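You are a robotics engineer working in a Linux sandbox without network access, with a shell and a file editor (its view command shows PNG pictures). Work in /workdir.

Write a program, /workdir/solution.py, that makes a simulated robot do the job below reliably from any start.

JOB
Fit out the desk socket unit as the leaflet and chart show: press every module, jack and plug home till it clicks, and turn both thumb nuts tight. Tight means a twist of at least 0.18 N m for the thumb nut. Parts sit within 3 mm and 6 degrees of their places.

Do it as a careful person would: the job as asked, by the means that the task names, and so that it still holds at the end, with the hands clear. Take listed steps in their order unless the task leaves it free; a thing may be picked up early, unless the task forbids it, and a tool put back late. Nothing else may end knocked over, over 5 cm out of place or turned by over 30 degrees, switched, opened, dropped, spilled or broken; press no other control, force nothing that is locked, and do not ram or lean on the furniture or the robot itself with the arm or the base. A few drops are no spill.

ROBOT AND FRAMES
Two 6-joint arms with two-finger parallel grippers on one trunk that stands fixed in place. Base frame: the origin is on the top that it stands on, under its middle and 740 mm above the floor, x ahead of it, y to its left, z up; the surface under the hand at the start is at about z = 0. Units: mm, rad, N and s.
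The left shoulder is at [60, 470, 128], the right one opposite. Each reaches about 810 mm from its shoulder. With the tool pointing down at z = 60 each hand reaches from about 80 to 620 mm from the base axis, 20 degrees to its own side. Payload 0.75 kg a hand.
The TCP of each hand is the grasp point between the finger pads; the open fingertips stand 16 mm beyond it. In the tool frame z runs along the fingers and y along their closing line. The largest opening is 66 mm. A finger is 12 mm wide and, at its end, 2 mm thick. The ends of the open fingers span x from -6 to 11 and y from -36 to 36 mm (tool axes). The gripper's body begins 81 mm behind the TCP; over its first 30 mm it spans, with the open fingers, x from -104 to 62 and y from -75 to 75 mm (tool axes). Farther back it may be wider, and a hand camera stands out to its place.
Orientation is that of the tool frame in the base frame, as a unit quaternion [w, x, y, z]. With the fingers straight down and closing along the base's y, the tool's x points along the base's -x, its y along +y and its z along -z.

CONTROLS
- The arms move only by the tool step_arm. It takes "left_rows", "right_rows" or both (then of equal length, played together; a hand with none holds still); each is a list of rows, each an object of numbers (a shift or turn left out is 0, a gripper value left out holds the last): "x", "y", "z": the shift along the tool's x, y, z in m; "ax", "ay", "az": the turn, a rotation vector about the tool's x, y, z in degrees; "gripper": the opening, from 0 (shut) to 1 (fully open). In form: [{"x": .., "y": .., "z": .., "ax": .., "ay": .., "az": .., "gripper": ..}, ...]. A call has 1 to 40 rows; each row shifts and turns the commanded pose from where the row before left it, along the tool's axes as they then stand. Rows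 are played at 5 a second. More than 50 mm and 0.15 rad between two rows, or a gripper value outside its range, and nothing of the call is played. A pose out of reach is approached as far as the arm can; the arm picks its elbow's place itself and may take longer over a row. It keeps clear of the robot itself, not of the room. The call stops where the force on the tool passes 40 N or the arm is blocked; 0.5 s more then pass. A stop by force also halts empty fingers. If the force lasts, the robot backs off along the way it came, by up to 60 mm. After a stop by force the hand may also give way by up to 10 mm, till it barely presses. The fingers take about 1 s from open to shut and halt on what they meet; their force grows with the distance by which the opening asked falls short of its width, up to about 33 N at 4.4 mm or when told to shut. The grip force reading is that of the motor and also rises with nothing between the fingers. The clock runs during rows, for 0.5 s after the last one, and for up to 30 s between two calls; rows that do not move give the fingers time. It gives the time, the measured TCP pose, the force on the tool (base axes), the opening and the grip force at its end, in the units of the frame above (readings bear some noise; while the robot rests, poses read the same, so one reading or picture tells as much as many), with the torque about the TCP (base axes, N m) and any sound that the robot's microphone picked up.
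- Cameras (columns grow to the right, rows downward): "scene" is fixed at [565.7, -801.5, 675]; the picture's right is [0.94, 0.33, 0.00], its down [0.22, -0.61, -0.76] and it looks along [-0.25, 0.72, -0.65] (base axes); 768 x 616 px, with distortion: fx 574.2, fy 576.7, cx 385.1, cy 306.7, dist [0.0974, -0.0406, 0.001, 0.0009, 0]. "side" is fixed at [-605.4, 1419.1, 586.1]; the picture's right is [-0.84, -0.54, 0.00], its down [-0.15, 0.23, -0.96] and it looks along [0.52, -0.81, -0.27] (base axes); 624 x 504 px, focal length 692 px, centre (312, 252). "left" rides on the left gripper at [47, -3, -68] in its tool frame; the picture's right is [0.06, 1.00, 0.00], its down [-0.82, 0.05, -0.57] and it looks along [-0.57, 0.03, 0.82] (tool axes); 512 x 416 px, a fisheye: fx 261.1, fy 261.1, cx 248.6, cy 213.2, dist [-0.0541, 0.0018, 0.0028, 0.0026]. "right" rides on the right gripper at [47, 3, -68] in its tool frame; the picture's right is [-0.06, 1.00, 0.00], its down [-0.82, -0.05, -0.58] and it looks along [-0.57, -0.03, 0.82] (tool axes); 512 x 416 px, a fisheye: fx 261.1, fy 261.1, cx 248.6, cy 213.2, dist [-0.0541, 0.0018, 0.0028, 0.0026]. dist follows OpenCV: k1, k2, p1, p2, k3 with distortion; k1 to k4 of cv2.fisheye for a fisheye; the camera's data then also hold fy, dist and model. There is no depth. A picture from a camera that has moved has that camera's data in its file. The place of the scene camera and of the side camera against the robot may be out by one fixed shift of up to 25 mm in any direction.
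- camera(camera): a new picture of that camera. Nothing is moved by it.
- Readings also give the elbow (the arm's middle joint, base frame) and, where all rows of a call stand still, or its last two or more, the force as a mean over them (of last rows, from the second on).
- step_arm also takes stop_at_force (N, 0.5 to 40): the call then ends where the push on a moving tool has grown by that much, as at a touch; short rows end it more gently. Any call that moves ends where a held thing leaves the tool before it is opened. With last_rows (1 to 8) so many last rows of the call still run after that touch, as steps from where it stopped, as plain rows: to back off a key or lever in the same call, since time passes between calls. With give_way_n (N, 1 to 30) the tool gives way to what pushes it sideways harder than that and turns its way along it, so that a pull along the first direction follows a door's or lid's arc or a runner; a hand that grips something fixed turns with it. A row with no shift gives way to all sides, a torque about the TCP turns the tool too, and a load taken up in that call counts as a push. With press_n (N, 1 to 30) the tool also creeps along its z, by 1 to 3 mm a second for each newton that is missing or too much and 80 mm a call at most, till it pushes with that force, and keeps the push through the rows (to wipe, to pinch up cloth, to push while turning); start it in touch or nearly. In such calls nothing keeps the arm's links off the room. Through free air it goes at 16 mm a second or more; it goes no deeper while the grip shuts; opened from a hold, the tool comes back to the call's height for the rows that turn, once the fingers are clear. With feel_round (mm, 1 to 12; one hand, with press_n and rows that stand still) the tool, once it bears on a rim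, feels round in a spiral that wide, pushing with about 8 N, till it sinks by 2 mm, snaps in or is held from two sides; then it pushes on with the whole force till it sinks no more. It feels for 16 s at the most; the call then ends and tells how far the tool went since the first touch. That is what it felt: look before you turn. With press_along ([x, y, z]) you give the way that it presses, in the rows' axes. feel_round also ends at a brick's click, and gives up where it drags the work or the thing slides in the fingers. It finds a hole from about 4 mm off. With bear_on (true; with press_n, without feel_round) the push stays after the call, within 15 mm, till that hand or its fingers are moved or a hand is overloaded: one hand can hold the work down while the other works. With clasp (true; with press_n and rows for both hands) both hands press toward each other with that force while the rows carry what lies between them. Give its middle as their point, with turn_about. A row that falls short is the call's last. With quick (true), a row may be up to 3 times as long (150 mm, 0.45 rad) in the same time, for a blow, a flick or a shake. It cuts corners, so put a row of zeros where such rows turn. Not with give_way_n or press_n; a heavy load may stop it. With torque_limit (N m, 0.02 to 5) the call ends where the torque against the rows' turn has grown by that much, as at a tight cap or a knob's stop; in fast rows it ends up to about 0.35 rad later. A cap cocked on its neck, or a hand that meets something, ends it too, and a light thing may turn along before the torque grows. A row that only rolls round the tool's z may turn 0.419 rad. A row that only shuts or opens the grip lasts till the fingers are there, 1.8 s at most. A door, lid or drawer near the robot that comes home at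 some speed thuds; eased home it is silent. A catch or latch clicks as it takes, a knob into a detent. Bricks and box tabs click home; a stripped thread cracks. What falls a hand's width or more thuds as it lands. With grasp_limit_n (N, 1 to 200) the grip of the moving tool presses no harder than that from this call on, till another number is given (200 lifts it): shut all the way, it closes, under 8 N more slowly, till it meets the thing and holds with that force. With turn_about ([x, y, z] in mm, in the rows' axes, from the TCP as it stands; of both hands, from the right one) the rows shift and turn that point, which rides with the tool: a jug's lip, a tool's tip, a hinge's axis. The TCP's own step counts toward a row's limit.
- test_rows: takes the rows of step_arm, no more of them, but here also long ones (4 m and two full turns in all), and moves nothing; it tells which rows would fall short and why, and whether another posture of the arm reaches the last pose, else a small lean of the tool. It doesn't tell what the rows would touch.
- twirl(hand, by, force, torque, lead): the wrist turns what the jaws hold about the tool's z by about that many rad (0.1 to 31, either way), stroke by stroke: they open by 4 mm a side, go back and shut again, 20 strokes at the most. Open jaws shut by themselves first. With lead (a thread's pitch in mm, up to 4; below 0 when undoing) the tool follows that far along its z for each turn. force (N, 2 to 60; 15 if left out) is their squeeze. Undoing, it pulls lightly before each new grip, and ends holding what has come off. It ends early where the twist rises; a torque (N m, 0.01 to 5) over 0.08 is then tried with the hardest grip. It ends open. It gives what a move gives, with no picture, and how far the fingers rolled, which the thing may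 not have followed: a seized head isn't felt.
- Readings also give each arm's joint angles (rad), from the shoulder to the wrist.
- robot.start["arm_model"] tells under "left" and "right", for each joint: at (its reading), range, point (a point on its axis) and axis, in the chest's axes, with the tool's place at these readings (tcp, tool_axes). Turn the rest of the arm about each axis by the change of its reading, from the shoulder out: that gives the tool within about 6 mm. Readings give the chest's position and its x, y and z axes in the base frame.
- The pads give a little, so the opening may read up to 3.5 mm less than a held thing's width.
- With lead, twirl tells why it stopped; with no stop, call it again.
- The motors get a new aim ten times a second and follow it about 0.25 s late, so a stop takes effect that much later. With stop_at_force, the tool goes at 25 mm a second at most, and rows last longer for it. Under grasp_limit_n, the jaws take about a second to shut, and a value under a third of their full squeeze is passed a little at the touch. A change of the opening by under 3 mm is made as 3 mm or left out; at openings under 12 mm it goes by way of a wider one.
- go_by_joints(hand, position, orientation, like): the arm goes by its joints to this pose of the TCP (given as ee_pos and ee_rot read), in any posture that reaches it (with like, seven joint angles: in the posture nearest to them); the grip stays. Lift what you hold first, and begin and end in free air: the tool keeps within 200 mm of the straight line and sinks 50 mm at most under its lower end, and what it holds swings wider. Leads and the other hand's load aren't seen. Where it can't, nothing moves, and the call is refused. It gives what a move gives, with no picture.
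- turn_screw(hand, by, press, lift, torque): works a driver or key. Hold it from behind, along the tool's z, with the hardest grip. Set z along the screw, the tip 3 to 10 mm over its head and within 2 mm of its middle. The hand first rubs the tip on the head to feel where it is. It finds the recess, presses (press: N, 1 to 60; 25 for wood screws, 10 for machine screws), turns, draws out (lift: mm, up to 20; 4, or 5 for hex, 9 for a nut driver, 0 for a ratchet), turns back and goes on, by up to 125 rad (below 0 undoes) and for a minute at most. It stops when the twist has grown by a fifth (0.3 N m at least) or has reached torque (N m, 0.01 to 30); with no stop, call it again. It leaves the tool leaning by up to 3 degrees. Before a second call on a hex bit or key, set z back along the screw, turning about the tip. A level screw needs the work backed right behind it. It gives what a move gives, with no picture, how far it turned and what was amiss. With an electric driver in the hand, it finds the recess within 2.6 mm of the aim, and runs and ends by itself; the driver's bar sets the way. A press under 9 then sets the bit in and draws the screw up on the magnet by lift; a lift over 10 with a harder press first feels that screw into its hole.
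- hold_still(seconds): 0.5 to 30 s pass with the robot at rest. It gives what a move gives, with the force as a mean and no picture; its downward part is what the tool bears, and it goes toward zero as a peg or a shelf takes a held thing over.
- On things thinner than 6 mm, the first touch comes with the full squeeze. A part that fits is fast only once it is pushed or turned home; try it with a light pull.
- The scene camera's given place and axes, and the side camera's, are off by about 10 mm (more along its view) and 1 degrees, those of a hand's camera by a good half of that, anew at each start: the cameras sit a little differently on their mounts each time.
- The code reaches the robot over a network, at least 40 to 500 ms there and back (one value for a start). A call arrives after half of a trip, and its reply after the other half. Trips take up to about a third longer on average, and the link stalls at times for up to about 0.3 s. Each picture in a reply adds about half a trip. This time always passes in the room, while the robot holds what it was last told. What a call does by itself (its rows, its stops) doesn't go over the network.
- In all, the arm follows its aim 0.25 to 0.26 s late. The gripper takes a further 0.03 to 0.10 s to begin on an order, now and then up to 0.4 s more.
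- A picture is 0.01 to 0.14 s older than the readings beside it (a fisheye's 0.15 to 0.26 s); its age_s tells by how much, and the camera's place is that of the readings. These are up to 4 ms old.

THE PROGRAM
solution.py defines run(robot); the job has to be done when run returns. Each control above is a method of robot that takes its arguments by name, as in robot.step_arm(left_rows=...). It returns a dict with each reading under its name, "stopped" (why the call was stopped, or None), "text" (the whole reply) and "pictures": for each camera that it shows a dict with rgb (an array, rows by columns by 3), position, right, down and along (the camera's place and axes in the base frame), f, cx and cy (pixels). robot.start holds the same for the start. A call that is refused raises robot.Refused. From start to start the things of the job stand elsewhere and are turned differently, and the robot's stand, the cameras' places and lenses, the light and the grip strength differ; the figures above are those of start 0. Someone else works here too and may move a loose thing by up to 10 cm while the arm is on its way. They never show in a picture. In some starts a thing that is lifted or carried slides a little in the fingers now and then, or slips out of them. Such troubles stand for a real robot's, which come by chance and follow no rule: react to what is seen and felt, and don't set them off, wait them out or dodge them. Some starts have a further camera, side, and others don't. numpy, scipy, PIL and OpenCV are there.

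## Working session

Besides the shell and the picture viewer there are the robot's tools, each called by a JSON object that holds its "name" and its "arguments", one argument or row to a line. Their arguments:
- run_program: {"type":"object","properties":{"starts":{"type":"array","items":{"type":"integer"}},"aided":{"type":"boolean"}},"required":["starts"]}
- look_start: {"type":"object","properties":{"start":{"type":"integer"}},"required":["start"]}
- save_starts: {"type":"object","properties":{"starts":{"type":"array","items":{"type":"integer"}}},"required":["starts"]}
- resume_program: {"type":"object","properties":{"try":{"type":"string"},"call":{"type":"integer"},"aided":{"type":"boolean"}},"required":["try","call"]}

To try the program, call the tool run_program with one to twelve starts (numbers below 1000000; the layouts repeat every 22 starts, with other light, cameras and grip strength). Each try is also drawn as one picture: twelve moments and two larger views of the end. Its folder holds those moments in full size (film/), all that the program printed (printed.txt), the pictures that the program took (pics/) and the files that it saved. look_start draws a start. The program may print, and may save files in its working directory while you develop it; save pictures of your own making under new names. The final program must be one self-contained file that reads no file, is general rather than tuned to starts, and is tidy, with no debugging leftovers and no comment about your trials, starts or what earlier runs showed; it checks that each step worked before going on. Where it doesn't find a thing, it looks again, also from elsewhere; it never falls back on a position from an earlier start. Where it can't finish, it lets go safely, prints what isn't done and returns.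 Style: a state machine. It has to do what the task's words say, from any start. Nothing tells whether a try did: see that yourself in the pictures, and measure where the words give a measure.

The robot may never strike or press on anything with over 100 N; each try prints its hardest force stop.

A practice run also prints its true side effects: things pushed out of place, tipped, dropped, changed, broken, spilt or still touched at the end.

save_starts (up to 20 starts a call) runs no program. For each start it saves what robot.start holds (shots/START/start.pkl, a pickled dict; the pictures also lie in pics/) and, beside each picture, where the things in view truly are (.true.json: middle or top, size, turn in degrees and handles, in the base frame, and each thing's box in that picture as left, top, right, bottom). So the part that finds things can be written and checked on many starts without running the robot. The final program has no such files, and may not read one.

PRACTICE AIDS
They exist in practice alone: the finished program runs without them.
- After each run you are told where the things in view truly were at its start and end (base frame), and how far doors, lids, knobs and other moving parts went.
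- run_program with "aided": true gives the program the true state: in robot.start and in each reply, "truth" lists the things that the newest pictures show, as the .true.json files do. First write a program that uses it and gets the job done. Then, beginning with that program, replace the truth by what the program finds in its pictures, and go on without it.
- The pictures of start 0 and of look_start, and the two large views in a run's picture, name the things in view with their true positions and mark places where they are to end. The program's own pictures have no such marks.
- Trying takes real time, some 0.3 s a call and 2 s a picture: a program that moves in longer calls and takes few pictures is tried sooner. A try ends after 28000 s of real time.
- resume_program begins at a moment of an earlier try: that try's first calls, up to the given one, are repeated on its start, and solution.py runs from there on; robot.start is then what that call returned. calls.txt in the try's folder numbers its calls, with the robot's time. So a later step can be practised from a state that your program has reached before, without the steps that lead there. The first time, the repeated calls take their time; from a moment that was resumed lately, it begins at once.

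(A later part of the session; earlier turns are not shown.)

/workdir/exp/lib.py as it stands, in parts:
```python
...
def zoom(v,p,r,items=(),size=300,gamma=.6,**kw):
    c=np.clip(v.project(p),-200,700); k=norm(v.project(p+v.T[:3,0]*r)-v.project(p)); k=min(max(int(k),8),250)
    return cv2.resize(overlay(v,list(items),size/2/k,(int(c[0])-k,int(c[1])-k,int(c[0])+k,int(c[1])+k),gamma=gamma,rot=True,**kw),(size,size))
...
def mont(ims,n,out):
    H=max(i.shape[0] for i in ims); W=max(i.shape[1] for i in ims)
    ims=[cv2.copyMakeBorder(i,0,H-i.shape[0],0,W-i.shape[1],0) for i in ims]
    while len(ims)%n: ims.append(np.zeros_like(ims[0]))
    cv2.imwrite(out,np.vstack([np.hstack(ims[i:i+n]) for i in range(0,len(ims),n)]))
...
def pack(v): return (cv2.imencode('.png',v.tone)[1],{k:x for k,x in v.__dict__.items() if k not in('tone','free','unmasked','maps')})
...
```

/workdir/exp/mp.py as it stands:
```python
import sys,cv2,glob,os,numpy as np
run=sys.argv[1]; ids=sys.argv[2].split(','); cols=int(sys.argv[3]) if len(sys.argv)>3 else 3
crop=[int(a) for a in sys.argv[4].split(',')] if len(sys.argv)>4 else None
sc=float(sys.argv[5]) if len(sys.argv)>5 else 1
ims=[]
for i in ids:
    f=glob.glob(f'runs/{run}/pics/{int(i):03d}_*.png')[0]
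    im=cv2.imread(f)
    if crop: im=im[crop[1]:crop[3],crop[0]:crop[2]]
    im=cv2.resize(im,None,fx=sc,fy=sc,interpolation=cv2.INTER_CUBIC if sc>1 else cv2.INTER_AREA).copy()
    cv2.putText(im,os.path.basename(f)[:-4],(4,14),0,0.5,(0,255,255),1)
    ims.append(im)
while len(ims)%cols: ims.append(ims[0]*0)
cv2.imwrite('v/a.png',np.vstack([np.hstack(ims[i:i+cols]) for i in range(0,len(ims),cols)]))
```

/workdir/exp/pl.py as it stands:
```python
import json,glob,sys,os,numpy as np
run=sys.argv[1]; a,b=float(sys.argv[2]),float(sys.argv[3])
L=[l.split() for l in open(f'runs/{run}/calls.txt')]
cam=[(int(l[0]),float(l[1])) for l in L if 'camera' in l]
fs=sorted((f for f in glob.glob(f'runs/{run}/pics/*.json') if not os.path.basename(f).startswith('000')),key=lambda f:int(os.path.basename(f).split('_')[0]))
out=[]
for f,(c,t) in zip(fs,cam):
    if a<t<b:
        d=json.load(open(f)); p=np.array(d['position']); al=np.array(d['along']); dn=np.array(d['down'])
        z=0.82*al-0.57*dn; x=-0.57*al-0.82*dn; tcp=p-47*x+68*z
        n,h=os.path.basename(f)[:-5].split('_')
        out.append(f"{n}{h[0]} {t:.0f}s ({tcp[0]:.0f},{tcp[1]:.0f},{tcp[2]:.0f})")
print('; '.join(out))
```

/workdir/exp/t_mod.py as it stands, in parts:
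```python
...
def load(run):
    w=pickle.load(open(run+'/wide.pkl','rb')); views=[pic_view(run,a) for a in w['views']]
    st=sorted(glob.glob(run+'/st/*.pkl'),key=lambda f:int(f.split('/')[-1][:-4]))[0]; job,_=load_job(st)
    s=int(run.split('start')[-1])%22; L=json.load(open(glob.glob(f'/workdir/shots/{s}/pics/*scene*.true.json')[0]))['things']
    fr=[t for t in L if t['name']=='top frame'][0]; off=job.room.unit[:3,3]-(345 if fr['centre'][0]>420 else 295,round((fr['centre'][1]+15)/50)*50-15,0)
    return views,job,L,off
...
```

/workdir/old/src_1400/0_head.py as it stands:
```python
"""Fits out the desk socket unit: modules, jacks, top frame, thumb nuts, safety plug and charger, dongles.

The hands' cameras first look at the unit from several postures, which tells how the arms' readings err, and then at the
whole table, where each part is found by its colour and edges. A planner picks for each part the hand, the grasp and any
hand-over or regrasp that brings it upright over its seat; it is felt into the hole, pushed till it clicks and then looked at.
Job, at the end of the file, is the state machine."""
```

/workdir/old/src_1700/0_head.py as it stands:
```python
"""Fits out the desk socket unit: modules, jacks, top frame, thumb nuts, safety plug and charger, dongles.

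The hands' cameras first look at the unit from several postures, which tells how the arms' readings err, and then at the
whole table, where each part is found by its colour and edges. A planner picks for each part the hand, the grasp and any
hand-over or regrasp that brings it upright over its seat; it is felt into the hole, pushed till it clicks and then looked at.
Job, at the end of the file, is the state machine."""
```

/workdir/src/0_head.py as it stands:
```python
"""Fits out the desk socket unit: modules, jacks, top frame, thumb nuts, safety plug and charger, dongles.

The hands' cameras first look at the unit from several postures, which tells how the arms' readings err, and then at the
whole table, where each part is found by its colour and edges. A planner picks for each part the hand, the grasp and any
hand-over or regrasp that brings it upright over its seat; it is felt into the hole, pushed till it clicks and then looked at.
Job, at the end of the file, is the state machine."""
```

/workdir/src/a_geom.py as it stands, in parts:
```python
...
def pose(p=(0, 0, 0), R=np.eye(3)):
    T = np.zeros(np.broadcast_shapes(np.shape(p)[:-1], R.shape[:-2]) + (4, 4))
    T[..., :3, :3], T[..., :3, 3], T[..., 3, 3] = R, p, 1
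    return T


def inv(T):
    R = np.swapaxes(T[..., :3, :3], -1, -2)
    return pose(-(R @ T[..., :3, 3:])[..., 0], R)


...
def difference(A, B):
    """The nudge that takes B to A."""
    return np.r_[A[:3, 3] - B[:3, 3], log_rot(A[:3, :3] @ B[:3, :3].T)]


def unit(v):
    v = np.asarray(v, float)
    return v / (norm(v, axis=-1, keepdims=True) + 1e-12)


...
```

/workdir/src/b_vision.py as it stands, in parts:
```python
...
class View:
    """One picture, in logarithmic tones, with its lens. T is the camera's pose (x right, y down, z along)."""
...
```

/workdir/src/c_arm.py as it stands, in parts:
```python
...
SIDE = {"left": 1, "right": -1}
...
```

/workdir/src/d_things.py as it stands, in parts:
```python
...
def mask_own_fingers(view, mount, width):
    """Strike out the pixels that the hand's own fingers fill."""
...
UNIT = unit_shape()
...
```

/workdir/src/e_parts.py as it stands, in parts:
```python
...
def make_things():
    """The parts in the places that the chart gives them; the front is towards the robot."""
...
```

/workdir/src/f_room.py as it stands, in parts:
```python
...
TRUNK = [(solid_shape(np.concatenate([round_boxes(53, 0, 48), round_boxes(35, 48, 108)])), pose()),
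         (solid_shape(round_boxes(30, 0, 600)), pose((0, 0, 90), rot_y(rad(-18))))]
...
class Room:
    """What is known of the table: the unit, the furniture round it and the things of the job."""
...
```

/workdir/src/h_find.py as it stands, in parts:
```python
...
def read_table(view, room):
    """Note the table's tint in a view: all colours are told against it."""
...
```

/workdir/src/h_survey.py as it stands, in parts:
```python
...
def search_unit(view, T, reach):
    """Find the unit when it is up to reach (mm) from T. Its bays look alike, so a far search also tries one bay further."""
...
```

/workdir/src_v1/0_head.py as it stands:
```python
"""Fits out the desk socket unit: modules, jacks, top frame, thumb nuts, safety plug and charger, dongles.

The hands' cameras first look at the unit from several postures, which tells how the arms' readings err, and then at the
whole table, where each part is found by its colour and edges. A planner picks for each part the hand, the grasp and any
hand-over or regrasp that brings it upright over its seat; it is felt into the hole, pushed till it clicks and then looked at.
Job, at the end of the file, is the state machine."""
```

```bash
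cd /workdir; python exp/mp.py 043_start120 087,091,100,103,107,109 3 2>&1 | tail -2
```

```text
(no output)
```

View /workdir/v/a.png

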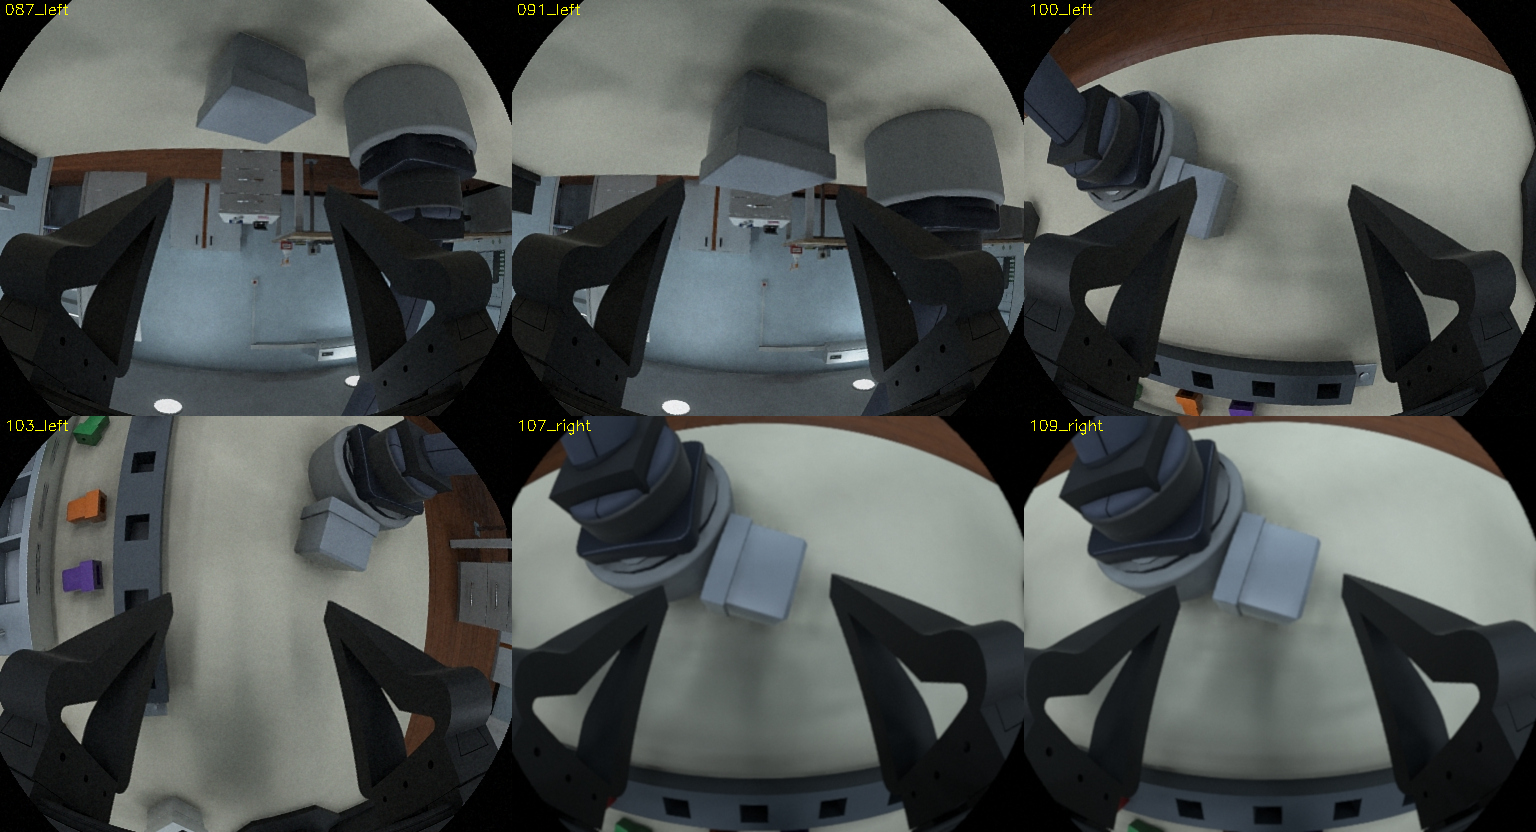

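```bash
cd /workdir; cat src/f_room.py; sed -n 1,60p src/h_find.py
```

```text
# ---------------------------------------------------------------- clearance between solids

class Hulls:
    """Convex pieces that move together, each given by eight corners, with a margin to keep round each."""

    def __init__(self, corners, margins):
        self.corners, self.margins = corners, np.broadcast_to(margins, len(corners))
        cube = corners.reshape(-1, 2, 2, 2, 3)
        faces = [np.take(cube, side, axis) for axis in (1, 2, 3) for side in (0, 1)]
        self.normals = unit(np.stack([np.cross(f[:, 1, 1] - f[:, 0, 0], f[:, 1, 0] - f[:, 0, 1]) for f in faces], 1))
        self.edges = unit(np.stack([(faces[k + 1] - faces[k]).sum((1, 2)) for k in (0, 2, 4)], 1))
        self.centres = corners.mean(1)
        self.radii = norm(corners - self.centres[:, None], axis=2).max(1) + self.margins

    def __add__(self, other):
        return Hulls(np.concatenate([self.corners, other.corners]), np.r_[self.margins, other.margins])


class Blocks:
    """Boxes that stand in the way, from a list of (boxes, pose, margin)."""

    def __init__(self, groups):
        self.back = np.concatenate([inv(T @ pose(boxes.mean(1))) for boxes, T, _ in groups])
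        self.half = np.concatenate([(boxes[:, 1] - boxes[:, 0]) / 2 for boxes, _, _ in groups])
        self.margins = np.concatenate([np.broadcast_to(margin, len(boxes)) for boxes, _, margin in groups])


def box_distance(local, half):
    return norm(np.maximum(np.abs(local) - half, 0), axis=-1)


def clearance(hulls, poses, blocks, enough):
    """For each pose of the hulls, the least gap to the blocks (negative when they overlap), up to enough."""
    out = np.full(len(poses), float(enough))
    for first in range(0, len(poses), 40):
        T = poses[first:first + 40]
        centres = hulls.centres @ T[:, :3, :3].transpose(0, 2, 1) + T[:, None, :3, 3]
        middle = centres.mean((0, 1))
        span = (norm(centres - middle, axis=2) + hulls.radii).max()
        near = np.flatnonzero(box_distance(apply(blocks.back, middle), blocks.half) - blocks.margins < span + enough)
        local = (centres @ blocks.back[near, :3, :3].reshape(-1, 3).T).reshape(centres.shape[:2] + (-1, 3)) + blocks.back[near, :3, 3]
        n, p, b = np.nonzero(box_distance(local, blocks.half[near]) - blocks.margins[near] - hulls.radii[:, None] < enough)
        b = near[b]
        M = blocks.back[b] @ T[n]
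        R = M[:, :3, :3].transpose(0, 2, 1)
        across = np.cross((hulls.edges[p] @ R)[:, :, None], np.eye(3)).reshape(-1, 9, 3)
        axes = np.concatenate([np.broadcast_to(np.eye(3), R.shape), hulls.normals[p] @ R, unit(across + 1e-6)], 1)
        along = (hulls.corners[p] @ R + M[:, None, :3, 3]) @ axes.transpose(0, 2, 1)
        gaps = (np.maximum(along.min(1), -along.max(1)) - (np.abs(axes) @ blocks.half[b][:, :, None])[..., 0]).max(1)
        np.minimum.at(out, first + n, gaps - hulls.margins[p] - blocks.margins[b])
    return out


def gripper_hulls(*widths, body_margin=5, trail=0):
    """What the gripper sweeps between some openings, and its body when it goes back by trail."""
    fingers, body = finger_corners(widths, (TIP[2], 2, -15, -31, -55, -81)), box_corners(BODY_BOXES - np.outer((trail, 0), EZ))
    return Hulls(np.concatenate([fingers, body]), np.r_[(0, 0, 0.3, 1, 2) * 2, np.full(len(body), body_margin)])


def gripper_boxes(*widths):
    fingers = finger_corners(widths, (TIP[2], 11, 7, 2, -7, -18, -31, -45, -62, -81))
    return np.concatenate([np.stack([fingers.min(1), fingers.max(1)], 1), BODY_BOXES])


def shape_hulls(shape, T, margin=0.0):
    return Hulls(apply(T, box_corners(shape.boxes)), margin)


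UPPER_BOXES = np.array([[(-22, -32, -25), (22, 32, 322)], [(-22, -32, 278), (80, 32, 322)]], float)
FOREARM_BOXES = np.array([[(-28, -34, -20), (28, 34, 200)], [(-38, -38, 200), (38, 38, 325)]], float)
BODY_HULLS, FOREARM_HULLS = Hulls(box_corners(BODY_BOXES), 5), Hulls(box_corners(FOREARM_BOXES), 8)
UPPER_BLOCKS = Blocks([(UPPER_BOXES, pose(), 12)])


def round_boxes(radius, z0, z1):
    """Boxes that together cover an upright cylinder."""
    return np.array([[(-radius * u, -radius * v, z0), (radius * u, radius * v, z1)] for u, v in ((1, 0.45), (0.8, 0.8), (0.45, 1))])


def slab(top):
    return np.array([[(-2000, -2000, -500), (2000, 2000, top)]], float), pose(), 0


TRUNK = [(solid_shape(np.concatenate([round_boxes(53, 0, 48), round_boxes(35, 48, 108)])), pose()),
         (solid_shape(round_boxes(30, 0, 600)), pose((0, 0, 90), rot_y(rad(-18))))]
TRUNK += [(solid_shape(np.concatenate([round_boxes(107, 0, 10), round_boxes(73, 10, 85), round_boxes(58, 85, 160),
                                       [[(-200, -55, 0), (-70, 55, 75)]]])), pose(shoulder(hand) * (1, 1, 0))) for hand in HANDS]
KEEP_OUT = [(round_boxes(88, 60, 170), pose(shoulder(hand) * (1, 1, 0)), 0) for hand in HANDS]
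TABLE = np.array([(-410, -585), (260, 585)])
BEYOND_TABLE = np.array([[(-100, 590, 0), (400, 700, 30)], [(-100, 700, 0), (400, 900, 320)], [(-400, -900, 0), (400, -720, 120)],
                         [(380, -700, 0), (500, 700, 800)]], float)


class Room:
    """What is known of the table: the unit, the furniture round it and the things of the job."""

    def __init__(self, things):
        self.unit, self.things = pose((320, 0, 0)), things
        self.furniture, self.table_tints = [], {}
        self.unexplored = [(np.array([[(-50, -620, 0), (700, 620, 88)], [(480, -450, 0), (700, 480, 130)],
                                      [(530, -450, 0), (700, 480, 210)]], float), pose(), 0)]

    def placed(self, without=()):
        """The things whose place is known and that no hand holds."""
        return [t for t in self.things if t.pose is not None and t not in without]

    def shapes(self, without=()):
        return [(UNIT, self.unit)] + TRUNK + self.furniture + [(t.shape, t.pose) for t in self.placed(without)]

    def blocks(self, without=(), more=()):
        solids = [(shape.boxes, T, 0) for shape, T in self.shapes(without)]
        return Blocks(self.unexplored + KEEP_OUT + [(BEYOND_TABLE, self.unit, 0)] + solids + list(more))

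    def seats(self, thing):
        """The poses in which a thing is in its place."""
        return self.unit @ pose(thing.seat, rot_z(circle_steps(360 / thing.turns)))

    def seat_near(self, thing, T):
        return min(self.seats(thing), key=lambda seat: norm(seat - T))


# ---------------------------------------------------------------- finding things in pictures

GRID = 4.0
GROUND = np.stack(np.meshgrid(np.arange(-70, 640, GRID), np.arange(-660, 661, GRID), [0.0], indexing="ij"), -1)[:, :, 0]


def terrain(points, shapes):
    """The height of what is known under points of the table."""
    height = np.zeros(points.shape[:-1])
    for shape, T in shapes:
        if T[2, 2] > 0.99:
            local = apply(inv(T), points)[..., :2]
            for lo, hi in shape.boxes:
                inside = ((local > lo[:2]) & (local < hi[:2])).all(-1)
                height[inside] = np.maximum(height[inside], T[2, 3] + hi[2])
    return height


def shown(view, points, others):
    """Which points the view shows."""
    out = view.is_free(view.project(points))
    out[out] = ~hidden(view, points[out], others)
    return out


def read_table(view, room):
    """Note the table's tint in a view: all colours are told against it."""
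    points = level_shifts(220, 12, 480) + (230, 0, 1)
    points = points[norm(points - view.T[:3, 3], axis=1) < 380]
    points = points[shown(view, points, room.shapes())]
    if len(points) > 40:
        room.table_tints[view.hand] = np.median(tints(view, view.project(points)), 0)
    view.table = room.table_tints[view.hand]


def good_views(views, point, others, count):
    """The nearest views that show a point, from unlike sides."""
    around = point + np.array([(0, 0, 0), (9, 0, 3), (-9, 0, 3), (0, 9, 3), (0, -9, 3)])
    costs = {}
    for view in views:
        if norm(view.T[:3, 3] - point) < 420:
            share = shown(view, around, others).mean()
            if share > 0.3:
                costs[view] = norm(view.T[:3, 3] - point) / share ** 0.7 * (1 + (norm(view.project(point) - view.centre) / 330) ** 4)
    chosen = []
    while costs and len(chosen) < count:
        chosen.append(min(costs, key=costs.get))
        side = unit(chosen[-1].T[:3, 3] - point)
        costs = {v: c * (1 + 0.3 * math.exp(-(angle_to(unit(v.T[:3, 3] - point), side) / 25) ** 2))
                 for v, c in costs.items() if v is not chosen[-1]}
    return chosen


class Votes:
    """Over the table: how much the views agree that there is something of each colour at a height above what is known."""

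    def __init__(self, views, others, unit_pose, height):
        self.ground = terrain(GROUND, others)
```

```bash
cd /workdir; cat src/e_parts.py | head -150; grep -n "def vantage" -A32 src/g_move.py; cat exp/t_e2e.py | head -30
```

```text
# ---------------------------------------------------------------- the job's things

def tipped(axis, degrees):
    return rot(axis, rad(degrees))


FRAME_STEP = 3
UPRIGHT, OVERTURNED = np.eye(3), tipped(0, 180)
QUARTER_TURN, HALF_TURN = pose(R=tipped(2, 90)), pose(R=tipped(2, 180))
FLAT = (tipped(1, 90), tipped(0, 90), OVERTURNED)


class Kind:
    """What things of one sort share.

    rests are the ways that they can lie, the usual one first, and relays what it costs to set them down so, by the rest's number.
    sites are where the fingers take them: (height, closing axis, width, how far the tips pass the axis, cost).
    depth is how far they go in, straddle the opening with which the fingertips press on them, and catch the bounds of
    how high they stand over their seat while they rest on its catch. likeness turns a pose into one that looks much the same."""

    def __init__(self, rests, relays, sites, depth, straddle=0.0, catch=(2.2, 6), likeness=None):
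        self.rests, self.relays, self.sites, self.depth, self.straddle, self.catch = rests, relays, sites, depth, straddle, catch
        self.likeness, self.grasps = likeness, None


def end_for_end(height):
    return pose(EZ * 2 * height, OVERTURNED)


def both_ways(height, widths, beyond, costs=(0, 0)):
    return [(height, axis, width, beyond, cost) for axis, width, cost in zip((EX, EY), widths, costs)]


MODULE = Kind((UPRIGHT, tipped(0, 86), tipped(1, 86), OVERTURNED), {0: 0, 1: 2, 2: 2},
              both_ways(38.5, (46.8, 46.8), 4) + both_ways(12, (42.7, 42.7), 4, (1, 1)), 30, 34, likeness=QUARTER_TURN)
JACK = Kind((tipped(1, 84), tipped(0, 82), UPRIGHT, OVERTURNED), {0: 0, 1: 0.5, 2: 2},
            both_ways(24.3, (17.8, 20.7), 3.8, (0.3, 0)) + both_ways(6.5, (13.9, 15.6), 3.5) + both_ways(10, (13.9, 15.6), -1, (2, 2))
            + [(14.4, EZ, 28.8, 3.5, 4)], 18, 14, (0.8, 2.5))
FRAME = Kind((UPRIGHT,), {}, [], 24)
NUT = Kind((UPRIGHT, OVERTURNED, tipped(0, 90)), {0: 0}, both_ways(8.5, (24.7, 24.7), 4), 6.5, likeness=end_for_end(NUT_HEIGHT / 2))
PLUG = Kind((UPRIGHT, tipped(1, 48), tipped(1, 135), tipped(0, 70), OVERTURNED), {0: 4},
            both_ways(28.5, (5.8, 23.6), 4, (0, 0.7)) + both_ways(19.2, (35.7, 35.7), 2, (3, 3)), 15.8)
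CHARGER = Kind(FLAT, {0: 0, 1: 0.5}, both_ways(51, (22.6, 35.8), 5) + both_ways(29, (22.6, 35.8), 4.5) + [(41.1, EZ, 43.3, -2.5, 1)],
               19.5, likeness=end_for_end(41.1))
STICK = Kind(FLAT, {0: 0}, both_ways(36, (9, 18), 2) + both_ways(17, (9, 18), 2, (0.2, 0.2)), 9, likeness=end_for_end(29))
RECEIVER = Kind(FLAT, {0: 0}, both_ways(25, (8, 15.8), 1.8, (1, 1)) + both_ways(20.5, (8, 15.8), 1.8) + both_ways(14, (8, 15.8), 1.8, (0.2, 0.2))
                + [(4, EY, 11.5, 1.8, 0.3), (1.8, EY, 11.5, 1.8, 2), (15.5, EZ, 31, 1.8, 1)], 10, likeness=end_for_end(20.5))
DONGLE = Kind(FLAT, {0: 0}, both_ways(52, (12, 28), 3, (0.3, 0.3)) + both_ways(27, (12, 28), 3), 9, likeness=end_for_end(39))


class Thing:
    """One loose part, with its step of the leaflet, its seat in the unit's axes and the part that takes it.

    turns is how often it looks alike in a full turn about its z, and slot its pose when it stands in the rack.
    A twofold module has two like holes, each with a catch for one part only; it is proven when a trial fit has shown
    that it stands the right way round."""

    def __init__(self, name, step, kind, shape, colour, seat, host=None, turns=2, slot=None):
        self.name, self.step, self.kind, self.shape, self.colour = name, step, kind, shape, colour
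        self.seat, self.host, self.turns, self.slot = np.array(seat, float), host, turns, slot
        self.heights = np.arange(-NUT_TRAVEL if kind is NUT else 0, kind.depth, 1.3)
        self.mishaps, self.empty_places = [], []
        self.efforts = self.drags = self.misses = self.fruitless = self.presses = self.searches = 0
        self.pose, self.offered, self.evicted, self.twofold, self.proven = None, False, False, False, False
        self.lose(None)

    def resting(self, R):
        """Its pose when it lies in the way R with its middle over the origin."""
        return pose(np.r_[-(R @ self.shape.middle)[:2], -(self.shape.corners @ R[2]).min()], R)

    def levelled(self):
        """Its pose as it would lie flat, if it nearly does."""
        ups = (self.pose[:3, :3] @ turn @ R[2] for R in self.kind.rests for turn in rot_z(circle_steps(180)))
        up = max(ups, key=lambda up: up[2])
        return pose(self.middle, exp_rot(np.cross(up, EZ) * (angle_to(up, EZ) < 14))) @ pose(-self.middle) @ self.pose

    @property
    def middle(self):
        return apply(self.pose, self.shape.middle)

    @property
    def on_trial(self):
        return bool(self.host) and self.host.twofold and not self.host.proven and self.kind is not RECEIVER

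    @property
    def stage(self):
        """When it is due: trial fits come straight after the modules."""
        return 1.5 if self.on_trial else self.step

    def lose(self, where):
        self.former_pose, self.pose, self.merit, self.last_seen, self.examined = self.pose, None, 0.0, where, set()
        self.entered, self.clicked, self.home = False, False, False


def make_things():
    """The parts in the places that the chart gives them; the front is towards the robot."""
    modules = (("switch", "rocker", "black"), ("white socket", "socket", "white"), ("red socket", "socket", "red"),
               ("charging module", "usb", "grey"), ("black carrier", "carrier", "black"), ("white carrier", "carrier", "white"),
               ("blank module", "blank", "grey"))
    bays = {number: Thing(name, 1, MODULE, module_shape(face), colour, (0, bay_y(number), HOUSING_TOP - 30), turns=4 if face == "blank" else 2)
            for number, (name, face, colour) in enumerate(modules, 1)}
    front, back = -11.5, 11.5

    def plugged(name, step, kind, shape, colour, host, x=0.0, **options):
        top, host.twofold = host.seat[2] + host.shape.hi[2], host.kind is MODULE and x != 0
        return Thing(name, step, kind, shape, colour, (x, host.seat[1], top - kind.depth), host, **options)

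    ports = (("purple", (4.8, 14.5), 5, back), ("green", (6.0,), 5, front), ("yellow", (11, 12), 6, back), ("orange", (11, 12), 6, front))
    jacks = [plugged(colour + " jack", 2, JACK, jack_shape(port), colour, bays[number], x, slot=pose((RACK_X, 75 + 50 * k, RACK_TOP - JACK.depth)))
             for k, (colour, port, number, x) in enumerate(ports)]
    frame = Thing("top frame", FRAME_STEP, FRAME, frame_shape(), None, (0, 0, HOUSING_TOP))
    nuts = [Thing(hand + " thumb nut", 4, NUT, nut_shape(), "yellow", (0, STUD_Y * SIDE[hand], STUD_TOP - NUT.depth), turns=12) for hand in HANDS]
    return list(bays.values()) + jacks + [frame] + nuts + [
        plugged("safety plug", 5, PLUG, plug_shape(), "yellow", bays[3]),
        plugged("charger", 5, CHARGER, charger_shape(), "black", bays[2]),
        plugged("receiver", 6, RECEIVER, dongle_shape((4.3, 11.5, 10), (8, 15.8, 31), 2), "white", bays[4], front),
        plugged("memory stick", 6, STICK, dongle_shape((4.3, 11.5, 9), (9, 18, 49), 2), "red", bays[4], back, slot=pose((RACK_X, 20, 15))),
        plugged("video dongle", 6, DONGLE, dongle_shape((4.2, 14, 9), (12, 28, 69), 2), "black", jacks[0], back, slot=pose((RACK_X, -80, 15)))]
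130:    def vantage(self, arm, target, distance, taken=(), slant_cost=1.0):
131-        """A tool pose from which the hand's camera sees a point well, unlike the views already taken, and its cost."""
132-        slants = [(0, 0)] + [(rad(slant), azimuth) for slant in (15, 30, 45) for azimuth in circle_steps(30)]
133-        R = np.concatenate([rot_z(azimuth) @ rot_y(slant) @ DOWN @ rot_z(circle_steps(30)) for slant, azimuth in slants])
134-        places = target - R[:, :, 2] * distance
135-        tools = pose(places, R @ rot_x(rad(-10))) @ inv(arm.geometry.eye)
136-        q = arm.geometry.rough_joints(tools)
137-        cost = strain(q) + slant_cost * (angle_to(R[:, :, 2], -EZ) / 25) ** 2 + 0.1 * np.nan_to_num(np.abs(q - arm.q)).sum(1)
138-        for view in taken:
139-            cost += 3 * np.exp(-(angle_to(-R[:, :, 2], unit(view.T[:3, 3] - target)) / 25) ** 2)
140-            cost += 2 * np.exp(-(np.nan_to_num((q - view.q) * (1, 1, 1, 1.5, 1.5, 0.8)) ** 2).sum(1)) * (view.hand == arm.hand)
141-        best = np.argsort(cost)[:80]
142-        best = best[np.isfinite(cost[best])]
143-        best = best[arm_gaps(arm, q[best], self.hulls(arm, OPENING), self.room.blocks(more=[slab(45)])) > 12]
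144-        return (tools[best[0]], cost[best[0]]) if len(best) else (None, np.inf)
from exp.lib import *
import __main__
cases=[('034_start16',441,'yellow jack'),('035_start50',534,'orange jack'),('035_start55',700,'orange jack'),('038_start78',400,'yellow jack'),('038_start86',377,'orange jack'),('039_start94',392,'orange jack'),('039_start99',768,'orange jack')]
for run,t0,name in cases:
    sts=sorted(int(f.split('/')[-1][:-4]) for f in glob.glob(f'runs/{run}/st/*.pkl'))
    if not sts: print(run,'no st'); continue
    L=[l.split() for l in open(f'runs/{run}/log.txt')]; ts=max(int(l[1]) for l in L if len(l)>3 and l[3]=='APPROACH' and l[0].isdigit() and int(l[0])<=t0); c=max(int(l.split()[0]) for l in open(f'runs/{run}/calls.txt') if float(l.split()[1])<=ts+0.6); n=max(s for s in sts if s<=c)
    job,state=load_job(f'runs/{run}/st/{n}.pkl'); th=next(t for t in job.room.things if t.name==name)
    if th.pose is None: print(run,n,'no pose'); continue
    for cost in (1,30):
        JACK.sites[-1]=(14.4,EZ,28.8,3.5,cost); JACK.grasps=None
        plan=Plan(job.body,th); p=plan.pick(job.arms); d=plan.drag(job.arms) if cost>1 else None
        print(run,n,state,cost,'pick %.1f site %.1f'%(p.cost,plan.grasps.points[p.number][2]),'open %.1f'%p.opening,'drag %.1f'%d.cost if d else '',th.middle.round())
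```

```bash
cd /workdir; cat > exp/t120.py <<'E'
from exp.raw import *
import json
room=Room(make_things()); room.unexplored=[]
def plain(run,ids,room):
    out=[]
    for i in ids:
        f=glob.glob(f'runs/{run}/pics/{i:03d}_*.png')[0]; d=json.load(open(f[:-4]+'.json')); d['rgb']=cv2.imread(f)[:,:,::-1]
        v=View(d); v.hand='left' if 'left' in f else 'right'; v.number=i; v.opening=66; v.unmasked=v.free.copy(); v.limbs=[]
        eye=pose((47,-3*SIDE[v.hand],-68),np.array([[0.06*SIDE[v.hand],1,0],[-0.82,0.05*SIDE[v.hand],-0.57],[-0.57,0.03*SIDE[v.hand],0.82]]).T)
        u,_,vt=np.linalg.svd(eye[:3,:3]); eye[:3,:3]=u@vt
        mask_own_fingers(v,eye,66); out.append(v)
    return out
T={t.name:t for t in room.things}; b=T['blank module']
room.unit=pose((295,35,0))
vs=plain('043_start120',[100,103,107,109],room)
for v in vs:
    fit=search_unit(v,room.unit,45); print(v.number,'%.2f %d'%(fit.score,fit.seen),difference(fit.T,room.unit)*(1,1,1,57,57,57))
    if fit.score>.5: v.T=room.unit@inv(fit.T)@v.T
    read_table(v,room)
pickle.dump([pack(v) for v in vs],open('v/120.pkl','wb'))
mont([zoom(v,np.array([30,50,23.]),90,[(UNIT,room.unit)]+TRUNK[:2],size=320) for v in vs],4,'v/a.png')
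E
python exp/t120.py; python exp/pl.py 043_start120 0 60 | fold -w 200 | head -3
```

```text
100 0.78 16 [ 36.7  -33.    11.76  -0.15   0.07   0.14]
103 0.66 108 [ 62.68 -23.18   7.97   3.17   0.58   1.55]
107 0.84 47 [23.96 86.48 -0.18  0.49 -0.09  1.97]
109 0.87 38 [26.41 90.76 -3.04  0.17 -0.04  1.76]
006l 7s (268,72,197); 009l 15s (317,101,124); 011l 19s (272,-25,113); 014l 24s (255,133,124); 017l 30s (235,-76,131); 019l 33s (302,-88,114); 022l 38s (195,74,118); 025l 43s (254,57,138); 027l 46s (42
4,58,140); 030l 48s (416,236,137); 032l 51s (425,485,141); 035l 57s (282,485,138)
```

View /workdir/v/a.png

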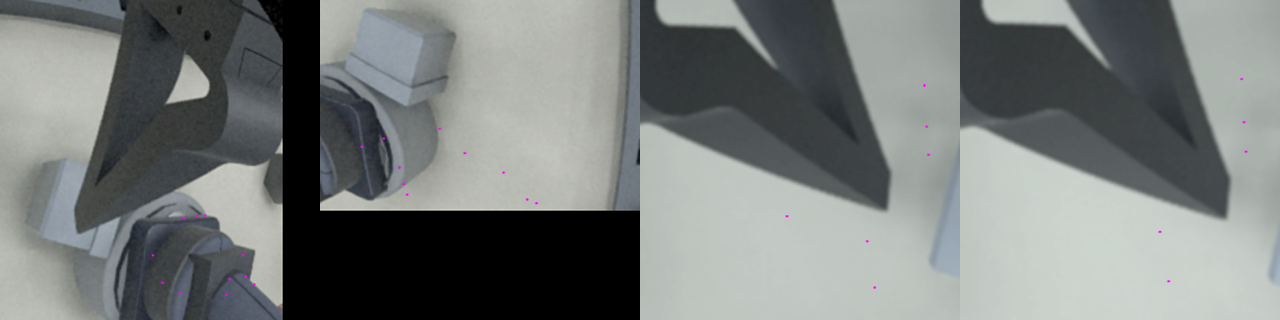

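```bash
cd /workdir; sed -n 88,102p runs/043_start120/calls.txt; cat build.py | head -70; cat lg
```

```text
88 222.8 s step_arm
89 227.0 s step_arm
90 227.1 s camera
91 236.6 s step_arm
92 240.0 s step_arm
93 240.1 s camera
94 249.1 s step_arm
95 249.2 s camera
96 260.7 s step_arm
97 267.1 s step_arm
98 267.2 s camera
99 276.6 s step_arm
100 280.8 s step_arm
101 280.9 s camera
102 290.9 s step_arm
"""python build.py final|dev [resume] : writes solution.py"""
import sys,glob,re
mode=sys.argv[1]
if mode=='dev':
    extra=sys.argv[2] if len(sys.argv)>2 else ''
    open('solution.py','w').write("import sys; sys.path.insert(0,'/workdir/exp')\nimport dev\nfrom lib import *\ndef run(robot): dev.run(robot%s)\n"%(','+extra if extra else ''))
else:
    text=open('src/0_head.py').read()+''.join(open(f).read() for f in sorted(glob.glob('src/[a-y]_*.py')))
    text=''.join(l for l in text.splitlines(True) if not re.match(r'\s*(log|show)\(',l) and not l.rstrip().endswith('# dev'))
    compile(text,'solution.py','exec')
    open('solution.py','w').write(text); print(len(text.splitlines()),'lines')
#!/bin/bash
# lg RUN from to : compact log
grep -v "  off " /workdir/runs/$1/log.txt | awk -v a=${2:-0} -v b=${3:-99999} '$1+0>=a && $1+0<=b' | grep -v -E "${4:-APPROACH|CHOOSE|DECIDE|reached|TAKE |place 0|host 0| cal }" | sed 's/the \(left\|right\) tool went since the first touch://; s/stopped in row [0-9]* (\(left\|right\) hand)://; s/it sank and bears again, or is held from two sides/sank/' | awk '{$2="";$3="";print}' | cut -c1-${W:-130}
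```

```bash
cd /workdir; awk '$2>160 && $2<210' runs/043_start120/calls.txt | tr '\n' ';'; echo; cat exp/dev.py
```

```text
68 165.1 s step_arm;69 165.2 s camera;70 166.2 s go_by_joints;71 167.9 s step_arm;72 168.1 s camera;73 170.0 s step_arm;74 171.8 s step_arm;75 174.1 s step_arm;76 174.9 s go_by_joints;77 176.4 s hold_still;78 178.8 s step_arm;79 185.1 s step_arm;80 185.2 s camera;81 189.3 s step_arm;82 189.4 s camera;83 200.2 s step_arm;84 205.0 s step_arm;85 205.1 s camera;86 206.8 s step_arm;87 207.0 s camera;
"""dev wrapper: logs, state pickles, resume"""
import sys; sys.path.insert(0,'/workdir/exp')
import lib
from lib import *
import traceback, copy, json
class Proxy:
    def __init__(s,robot,n=0): s.r=robot; s.n=n; s.t=robot.start['t']; s.start=robot.start; s.Refused=robot.Refused; s.picn={}; s.truths=open('truth.pkl','wb')
    def __getattr__(s,name):
        f=getattr(s.r,name)
        def g(**k):
            s.n+=1; r=f(**k); s.t=r.get('t',s.t) or s.t
            if r.get('truth'): pickle.dump((s.n,r['truth']),s.truths); s.truths.flush()
            if name!='camera':
                e=extra(r['text']).replace('; the commanded pose is now the measured one','')
                if e: lib.log('    TEXT',e[:300])
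            return r
        return g
def fmt(a):
    if isinstance(a,np.ndarray): return '['+' '.join('%.1f'%x for x in a.ravel())+']'
    if isinstance(a,float): return '%.1f'%a
    if isinstance(a,(list,tuple)): return '('+', '.join(x if isinstance(x,str) else '%.2f'%x if isinstance(x,float) else fmt(x) for x in a)+')'
    return str(a)
def run(robot,resume=None,patch=None,stop=None,hook=None):
    out=open('log.txt','w'); shows=open('shows.pkl','wb'); os.makedirs('st',exist_ok=True)
    P=Proxy(robot,int(resume.split('/')[-1].split('.')[0]) if resume else 0)
    moves=open('moves.pkl','wb'); play0=lib.Body.play
    def play(s,commands,widths=None,**o):
        pre={a.hand:dict(q0=a.q,c0=a.command,bias=a.bias.copy(),cmds=np.array(c)) for a,c in commands.items()}
        try: return play0(s,commands,widths,**o)
        finally:
            for a in commands: pickle.dump(dict(pre[a.hand],hand=a.hand,n=P.n,q1=a.q,o=o,stopped=s.stopped,force=a.force),moves)
            moves.flush()
    lib.Body.play=play
    def log(*a,job=None,state=None,arm=None,way=None,slow=None):
        if way is not None: pickle.dump(dict(hand=arm.hand,n=P.n,way=np.array(way),slow=slow),moves)
        print('%d %.0f %.0f'%(P.n,P.t,time.process_time()),*map(fmt,a),file=out,flush=True)
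        if job is not None and state.name in('CHOOSE','DECIDE','RECOVER'):
            r,job.body.robot=job.body.robot,None
            try: pickle.dump((job,state.name,{k:getattr(lib,k).grasps for k in KINDS}),open('st/%d.pkl'%P.n,'wb'))
            finally: job.body.robot=r
        if job is not None and hook: hook(job,state)
        if job is not None and stop and stop(job,state): raise KeyboardInterrupt
    def show(view,tag,thing,T,at=None):
        pickle.dump(dict(n=view.call,tag=tag,name=thing.name,T=T,at=at,view={k:x for k,x in view.__dict__.items() if k not in('tone','free','unmasked','maps')}),shows); shows.flush()
    lib.log,lib.show=log,show
    look0=lib.Body.look
    def look(s,arm):
        v=look0(s,arm); v.call=P.n; P.first=v.first=getattr(P,'__dict__').get('first',v.number-1); return v
    lib.Body.look=look
    reg0=lib.Scout.registered; regs=open('views.pkl','wb')
    def registered(s,view):
        v=reg0(s,view); pickle.dump({k:x for k,x in v.__dict__.items() if k not in('tone','free','unmasked','maps')},regs); regs.flush(); return v
    lib.Scout.registered=registered
    seek0=lib.Scout.seek
    def seek(s,things,around,views=()):
        if views: pickle.dump(dict(views=[({k:x for k,x in v.__dict__.items() if k not in('tone','free','unmasked','maps')}) for v in views],unit=s.room.unit),open('wide.pkl','wb'))
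        return seek0(s,things,around,views)
    lib.Scout.seek=seek
    try:
        if resume:
            job,state=load_job('/workdir/runs/'+resume); job.body.robot=P
            if patch: patch(job)
            job.run(State[state])
        else: Job(P).run()
    except KeyboardInterrupt: print('stopped by dev')
    except Exception: log(traceback.format_exc()); print(traceback.format_exc()[-600:])
    log('END')
```

```bash
cd /workdir; python build.py dev "stop=lambda job,state: job.body.robot.t>1500 or (job.body.robot.t>450 and job.room.things[6].efforts+job.room.things[6].searches>8)"; cat exp/ins.py
```

```text
import glob,re,sys,collections
rows=[]
for r in sorted(glob.glob('runs/03[4589]_start*')):
    try: L=[l.rstrip() for l in open(r+'/log.txt') if '  off ' not in l]
    except FileNotFoundError: continue
    name=None
    for i,l in enumerate(L):
        m=re.match(r'\d+ (\d+) \d+ INSERT (.*)',l)
        if m: name=m.group(2)
        m=re.search(r'in\? \[(.*)\] hand (\S+) hole (\S+) (\S+)',l)
        if m:
            off=[float(x) for x in m.group(1).split()]
            felt=[x for x in L[max(i-8,0):i] if ' felt ' in x]
            fz=float(re.search(r'felt \[(.*?)\]',felt[-1]).group(1).split()[2]) if felt else 99
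            nxt=[x for x in L[i+1:i+9] if re.search(r'INSPECT|CHOOSE|TROUBLE| over | load ',x)]
            rel=bool(nxt) and ('INSPECT' in nxt[0] or 'CHOOSE' in nxt[0])
            seated=[x for x in L[i+1:i+9] if ' seated ' in x]
            sm=re.search(r'seated (\S+) \S+ \[(.*?)\]',seated[0]) if seated and rel and 'INSPECT' in nxt[0] else None
            rows.append((r[5:],l.split()[1],name,off,float(m.group(2)),float(m.group(3)),float(m.group(4)),fz,rel,(float(sm.group(1)),float(sm.group(2).split()[2])) if sm else None))
import pickle; pickle.dump(rows,open('v/ins.pkl','wb'))
c=collections.Counter()
for row in rows:
    k=row[2].split()[-1]; c[k,'released' if row[8] else 'kept','LOST' if row[9] and row[9][0]<0.56 else '']+=1
print(sorted(c.items()))
for row in rows:
    if row[9] and row[9][0]<0.56: print(row)
```

{"name": "run_program", "arguments": {
  "starts": [112,120]
}}

```text
start 112: the program ran to its end; ended at 1519 s after 635 calls; force stops 0; side effects: none; picture: runs/044_start112/film.png
truly, at the start (base frame, mm): top frame middle [445.0, -65.0, 17.0], turned -90.0 degrees; switch module middle [453.0, -329.0, 24.0], turned 98.0 degrees; socket module middle [128.0, -15.0, 21.0], turned 114.0 degrees; socket module middle [388.0, -411.0, 21.0], turned 61.0 degrees; charging module middle [375.0, 389.0, 21.0], turned 123.0 degrees; jack carrier middle [131.0, -112.0, 21.0], turned 145.0 degrees; jack carrier middle [280.0, 206.0, 21.0], turned -116.0 degrees; blank module middle [372.0, 241.0, 21.0], turned -116.0 degrees; network jack middle [413.0, 170.0, 9.0], turned 171.0 degrees; video jack middle [472.0, 182.0, 9.0], turned 157.0 degrees; network jack middle [89.0, 203.0, 9.0], turned 144.0 degrees; audio jack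 middle [208.0, 276.0, 9.0], turned 131.0 degrees; memory stick middle [235.0, -45.0, 40.0], turned -90.0 degrees; receiver dongle middle [400.0, -340.0, 4.0], turned -178.0 degrees; video dongle middle [235.0, -145.0, 50.0], turned -90.0 degrees; phone charger middle [282.0, -15.0, 23.0], turned 90.0 degrees
truly, at the end (base frame, mm): top frame middle [445.0, -65.0, 17.0], turned -90.0 degrees; switch module middle [345.0, 79.0, 32.0], turned -90.0 degrees; socket module middle [345.0, 31.0, 29.0], turned 90.0 degrees; socket module middle [345.0, -17.0, 29.0], turned 90.0 degrees; charging module middle [345.0, -65.0, 29.0], turned -90.0 degrees; jack carrier middle [345.0, -113.0, 29.0], turned -90.0 degrees; jack carrier middle [345.0, -161.0, 29.0], turned -90.0 degrees; blank module middle [345.0, -209.0, 29.0], turned 0.0 degrees; network jack middle [236.0, 110.0, 21.0], turned -90.0 degrees; video jack middle [236.0, 11.0, 21.0], turned -90.0 degrees; network jack middle [89.0, 203.0, 9.0], turned 144.0 degrees; audio jack middle [208.0, 276.0, 9.0], turned 131.0 degrees; memory stick middle [357.0, -64.0, 70.0], turned 90.0 degrees; receiver dongle middle [400.0, -340.0, 4.0], turned -178.0 degrees; video dongle middle [235.0, -145.0, 50.0], turned -90.0 degrees; phone charger middle [282.0, -15.0, 23.0], turned 90.0 degrees
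396 s, insert white socket: it does not go in
stopped by dev

start 120: the program ran to its end; ended at 1506 s after 634 calls; force stops 0; side effects: sk drive is still touched; picture: runs/044_start120/film.png
truly, at the start (base frame, mm): top frame middle [395.0, -65.0, 17.0], turned -90.0 degrees; switch module middle [62.0, -233.0, 24.0], turned 56.0 degrees; socket module middle [408.0, 209.0, 21.0], turned 161.0 degrees; socket module middle [347.0, -420.0, 21.0], turned -12.0 degrees; charging module middle [307.0, 323.0, 21.0], turned 120.0 degrees; jack carrier middle [257.0, -449.0, 21.0], turned -79.0 degrees; jack carrier middle [189.0, 330.0, 21.0], turned 130.0 degrees; blank module middle [18.0, 114.0, 21.0], turned -28.0 degrees; network jack middle [287.0, 217.0, 9.0], turned 86.0 degrees; video jack middle [231.0, 90.0, 9.0], turned -86.0 degrees; network jack middle [230.0, 37.0, 9.0], turned -86.0 degrees; audio jack middle [239.0, -44.0, 9.0], turned 158.0 degrees; memory stick middle [185.0, -45.0, 40.0], turned -90.0 degrees; receiver dongle middle [452.0, -221.0, 4.0], turned -121.0 degrees; video dongle middle [185.0, -145.0, 50.0], turned -90.0 degrees; phone charger middle [371.0, -339.0, 12.0], turned -90.0 degrees
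truly, at the end (base frame, mm): top frame middle [395.0, -65.0, 17.0], turned -90.0 degrees; switch module middle [295.0, 79.0, 32.0], turned 90.0 degrees; socket module middle [295.0, 31.0, 29.0], turned -90.0 degrees; socket module middle [295.0, -17.0, 29.0], turned 90.0 degrees; charging module middle [295.0, -65.0, 29.0], turned -90.0 degrees; jack carrier middle [295.0, -113.0, 29.0], turned -90.0 degrees; jack carrier middle [295.0, -161.0, 29.0], turned -90.0 degrees; blank module middle [295.0, -209.0, 29.0], turned 91.0 degrees; network jack middle [287.0, 217.0, 9.0], turned 86.0 degrees; video jack middle [231.0, 90.0, 9.0], turned -86.0 degrees; network jack middle [284.0, -161.0, 48.0], turned 90.0 degrees; audio jack middle [284.0, -113.0, 48.0], turned -90.0 degrees; memory stick middle [337.0, 4.0, 119.0], turned 120.0 degrees; receiver dongle middle [452.0, -221.0, 4.0], turned -121.0 degrees; video dongle middle [185.0, -145.0, 50.0], turned -90.0 degrees; phone charger middle [371.0, -339.0, 12.0], turned -90.0 degrees
213 s, check_hold blank module: a thing left the fingers
442 s, take blank module: the fingers did not shut on it as they should
574 s, approach white socket: it is no longer there
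1262 s, insert memory stick: it does not go in
1327 s, insert memory stick: it does not go in
1374 s, insert memory stick: it does not go in
1423 s, insert memory stick: it does not go in
1453 s, decide memory stick: a thing left the fingers
stopped by dev
```

```bash
cd /workdir; ./lg 044_start120 150 470 | cut -c1-150 | head -70
```

```text
151   lying 0.70 0.49 [0.1 0.0 -0.0 0.0 -0.0 0.1]
153   shut 42.0 46.8 [-0.1 0.0 -0.6]
154   TROUBLE Trouble('the fingers did not shut on it as they should')
154   RECOVER blank module
156   SEEK blank module
156   seek 0 ((blank module, 0.00, None))
158   seek 1 ((blank module, 0.00, None))
158   seek 1 ((blank module, 0.00, None))
158   seek 1 ((blank module, 0.00, None))
160   seek 2 ((blank module, 0.73, [127.0 94.0 20.0]))
160   pick 5.4 left site 12.0 42.7 open 58.7 tilt 29 skew 0 [126.7 93.9 20.3]
162   lying 0.78 0.63 [-0.0 0.8 0.1 -0.2 0.8 -0.1]
162   pick 5.0 left site 12.0 42.7 open 58.7 tilt 30 skew 0 [126.3 94.6 20.3]
165   lying 0.74 0.60 [0.1 0.0 0.2 0.0 0.1 0.0]
167   shut 42.0 42.7 [1.3 -0.7 -0.6]
169   load 0.77 0.60 [-0.1 0.1 -0.3] [0.1 -0.9 -0.0] 42.0
169   next 3.4 left tilt 151
169   HAND_OVER blank module
169   meet [323.3 73.8 144.1] site 38.5 46.8 V 151
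172   load 0.68 0.57 [-0.2 0.1 -0.2] [0.2 -2.6 0.2] 42.0 best 0.72 0.67 [0.6 0.2 -2.2] [-0.0 -4.4 -0.1]
177   offered 0.41 [1.0 0.0 -0.1 -0.4 0.3 0.1]
178   load 0.72 0.60 [-0.2 0.1 -0.2] [0.3 -2.6 0.1] 42.0 best 0.75 0.69 [0.6 0.2 -2.1] [0.1 -4.4 -0.1]
180   shut 46.1 46.8 [0.1 -0.3 -0.2]
184   load 0.63 0.49 [-0.9 -0.2 0.8] [-0.1 -0.1 -0.1] 46.1
185   next 0.0 right tilt 0
185   INSERT blank module
189   load 0.74 0.54 [-0.7 0.2 0.5] [-0.2 0.6 -0.3] 46.1
190   over [-0.3 0.4 2.4] [-0.7 -0.7 0.0]
191   TEXT [-0.6, -1.5, -28.4] | sank
192   felt [-0.1 -0.4 2.4] [-0.3 0.5 1.4]
193   TEXT [-1.0, 0.5, -0.1]
194   felt [0.0 1.0 1.8] [-0.5 -0.5 2.7]
195   load 0.67 0.69 [-0.6 0.2 0.6] [-0.4 0.6 -0.3] 46.1
195   in? [0.3 1.1 1.3 0.7 -1.0 0.4] hand 0.64 hole 0.64 1.3
197   INSPECT blank module
198   seated 0.64 0.72 [0.0 0.2 2.1 -0.2 -0.4 0.3]
199   PRESS blank module
201   seated 0.69 0.60 [0.5 -0.5 0.7 0.3 -0.6 0.5]
204   push 10 52.7 [1.0 0.5 8.2]
205   push 18 52.4 [-0.8 -1.0 16.1]
206   TEXT heard: snap
206   push 26 51.4 [2.2 1.4 26.8]
209   INSPECT blank module
210   seated 0.66 0.58 [0.0 0.0 -0.2 0.2 0.0 0.8]
211   pick 0.1 left site 38.5 46.8 open 62.8 tilt 0 skew 0 [404.6 211.1 21.4]
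214   lying -0.09 0.10 [0.3 0.6 -0.0 -0.0 -0.0 0.6]
214   TROUBLE Trouble('it is no longer there')
214   RECOVER white socket
217   SEEK white socket
217   seek 0 ((white socket, 0.00, None))
219   seek 1 ((white socket, 0.00, None))
219   seek 1 ((white socket, 0.00, None))
219   seek 1 ((white socket, 0.00, None))
221   seek 2 ((white socket, 0.74, [359.0 282.0 21.0]))
221   pick 0.4 left site 38.5 46.8 open 62.8 tilt 0 skew 0 [359.1 281.6 20.9]
223   lying 0.81 0.70 [0.2 -0.8 -0.0 0.0 -0.1 0.1]
223   pick 0.1 left site 38.5 46.8 open 62.8 tilt 0 skew 0 [359.2 280.8 20.9]
226   lying 0.78 0.67 [0.1 -0.3 0.1 -0.1 0.0 -0.1]
228   shut 46.4 46.8 [-0.4 -0.9 0.4]
230   load 0.80 0.55 [1.0 -0.2 -0.1] [0.3 0.1 0.1] 46.4
230   next 0.0 left tilt 0
230   INSERT white socket
234   load 0.73 0.64 [1.2 -0.1 -0.4] [0.2 0.2 0.0] 46.4
238   over [0.4 -0.2 4.3] [-0.5 0.9 0.0]
239   TEXT [-1.4, 2.3, -28.6] | sank
240   felt [-0.0 -0.2 1.1] [-0.9 2.1 2.1]
241   TEXT [-0.6, -0.2, -1.9] | heard: snap | sank
242   felt [0.3 -1.2 -1.2] [1.0 -0.5 -1.9]
244   INSPECT white socket
245   seated 0.79 0.71 [0.0 -0.0 0.4 0.1 -0.5 -0.1]
```

```bash
cd /workdir; ./lg 044_start120 1150 1510 | cut -c1-140 | head -120
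```

```text
(no output)
```

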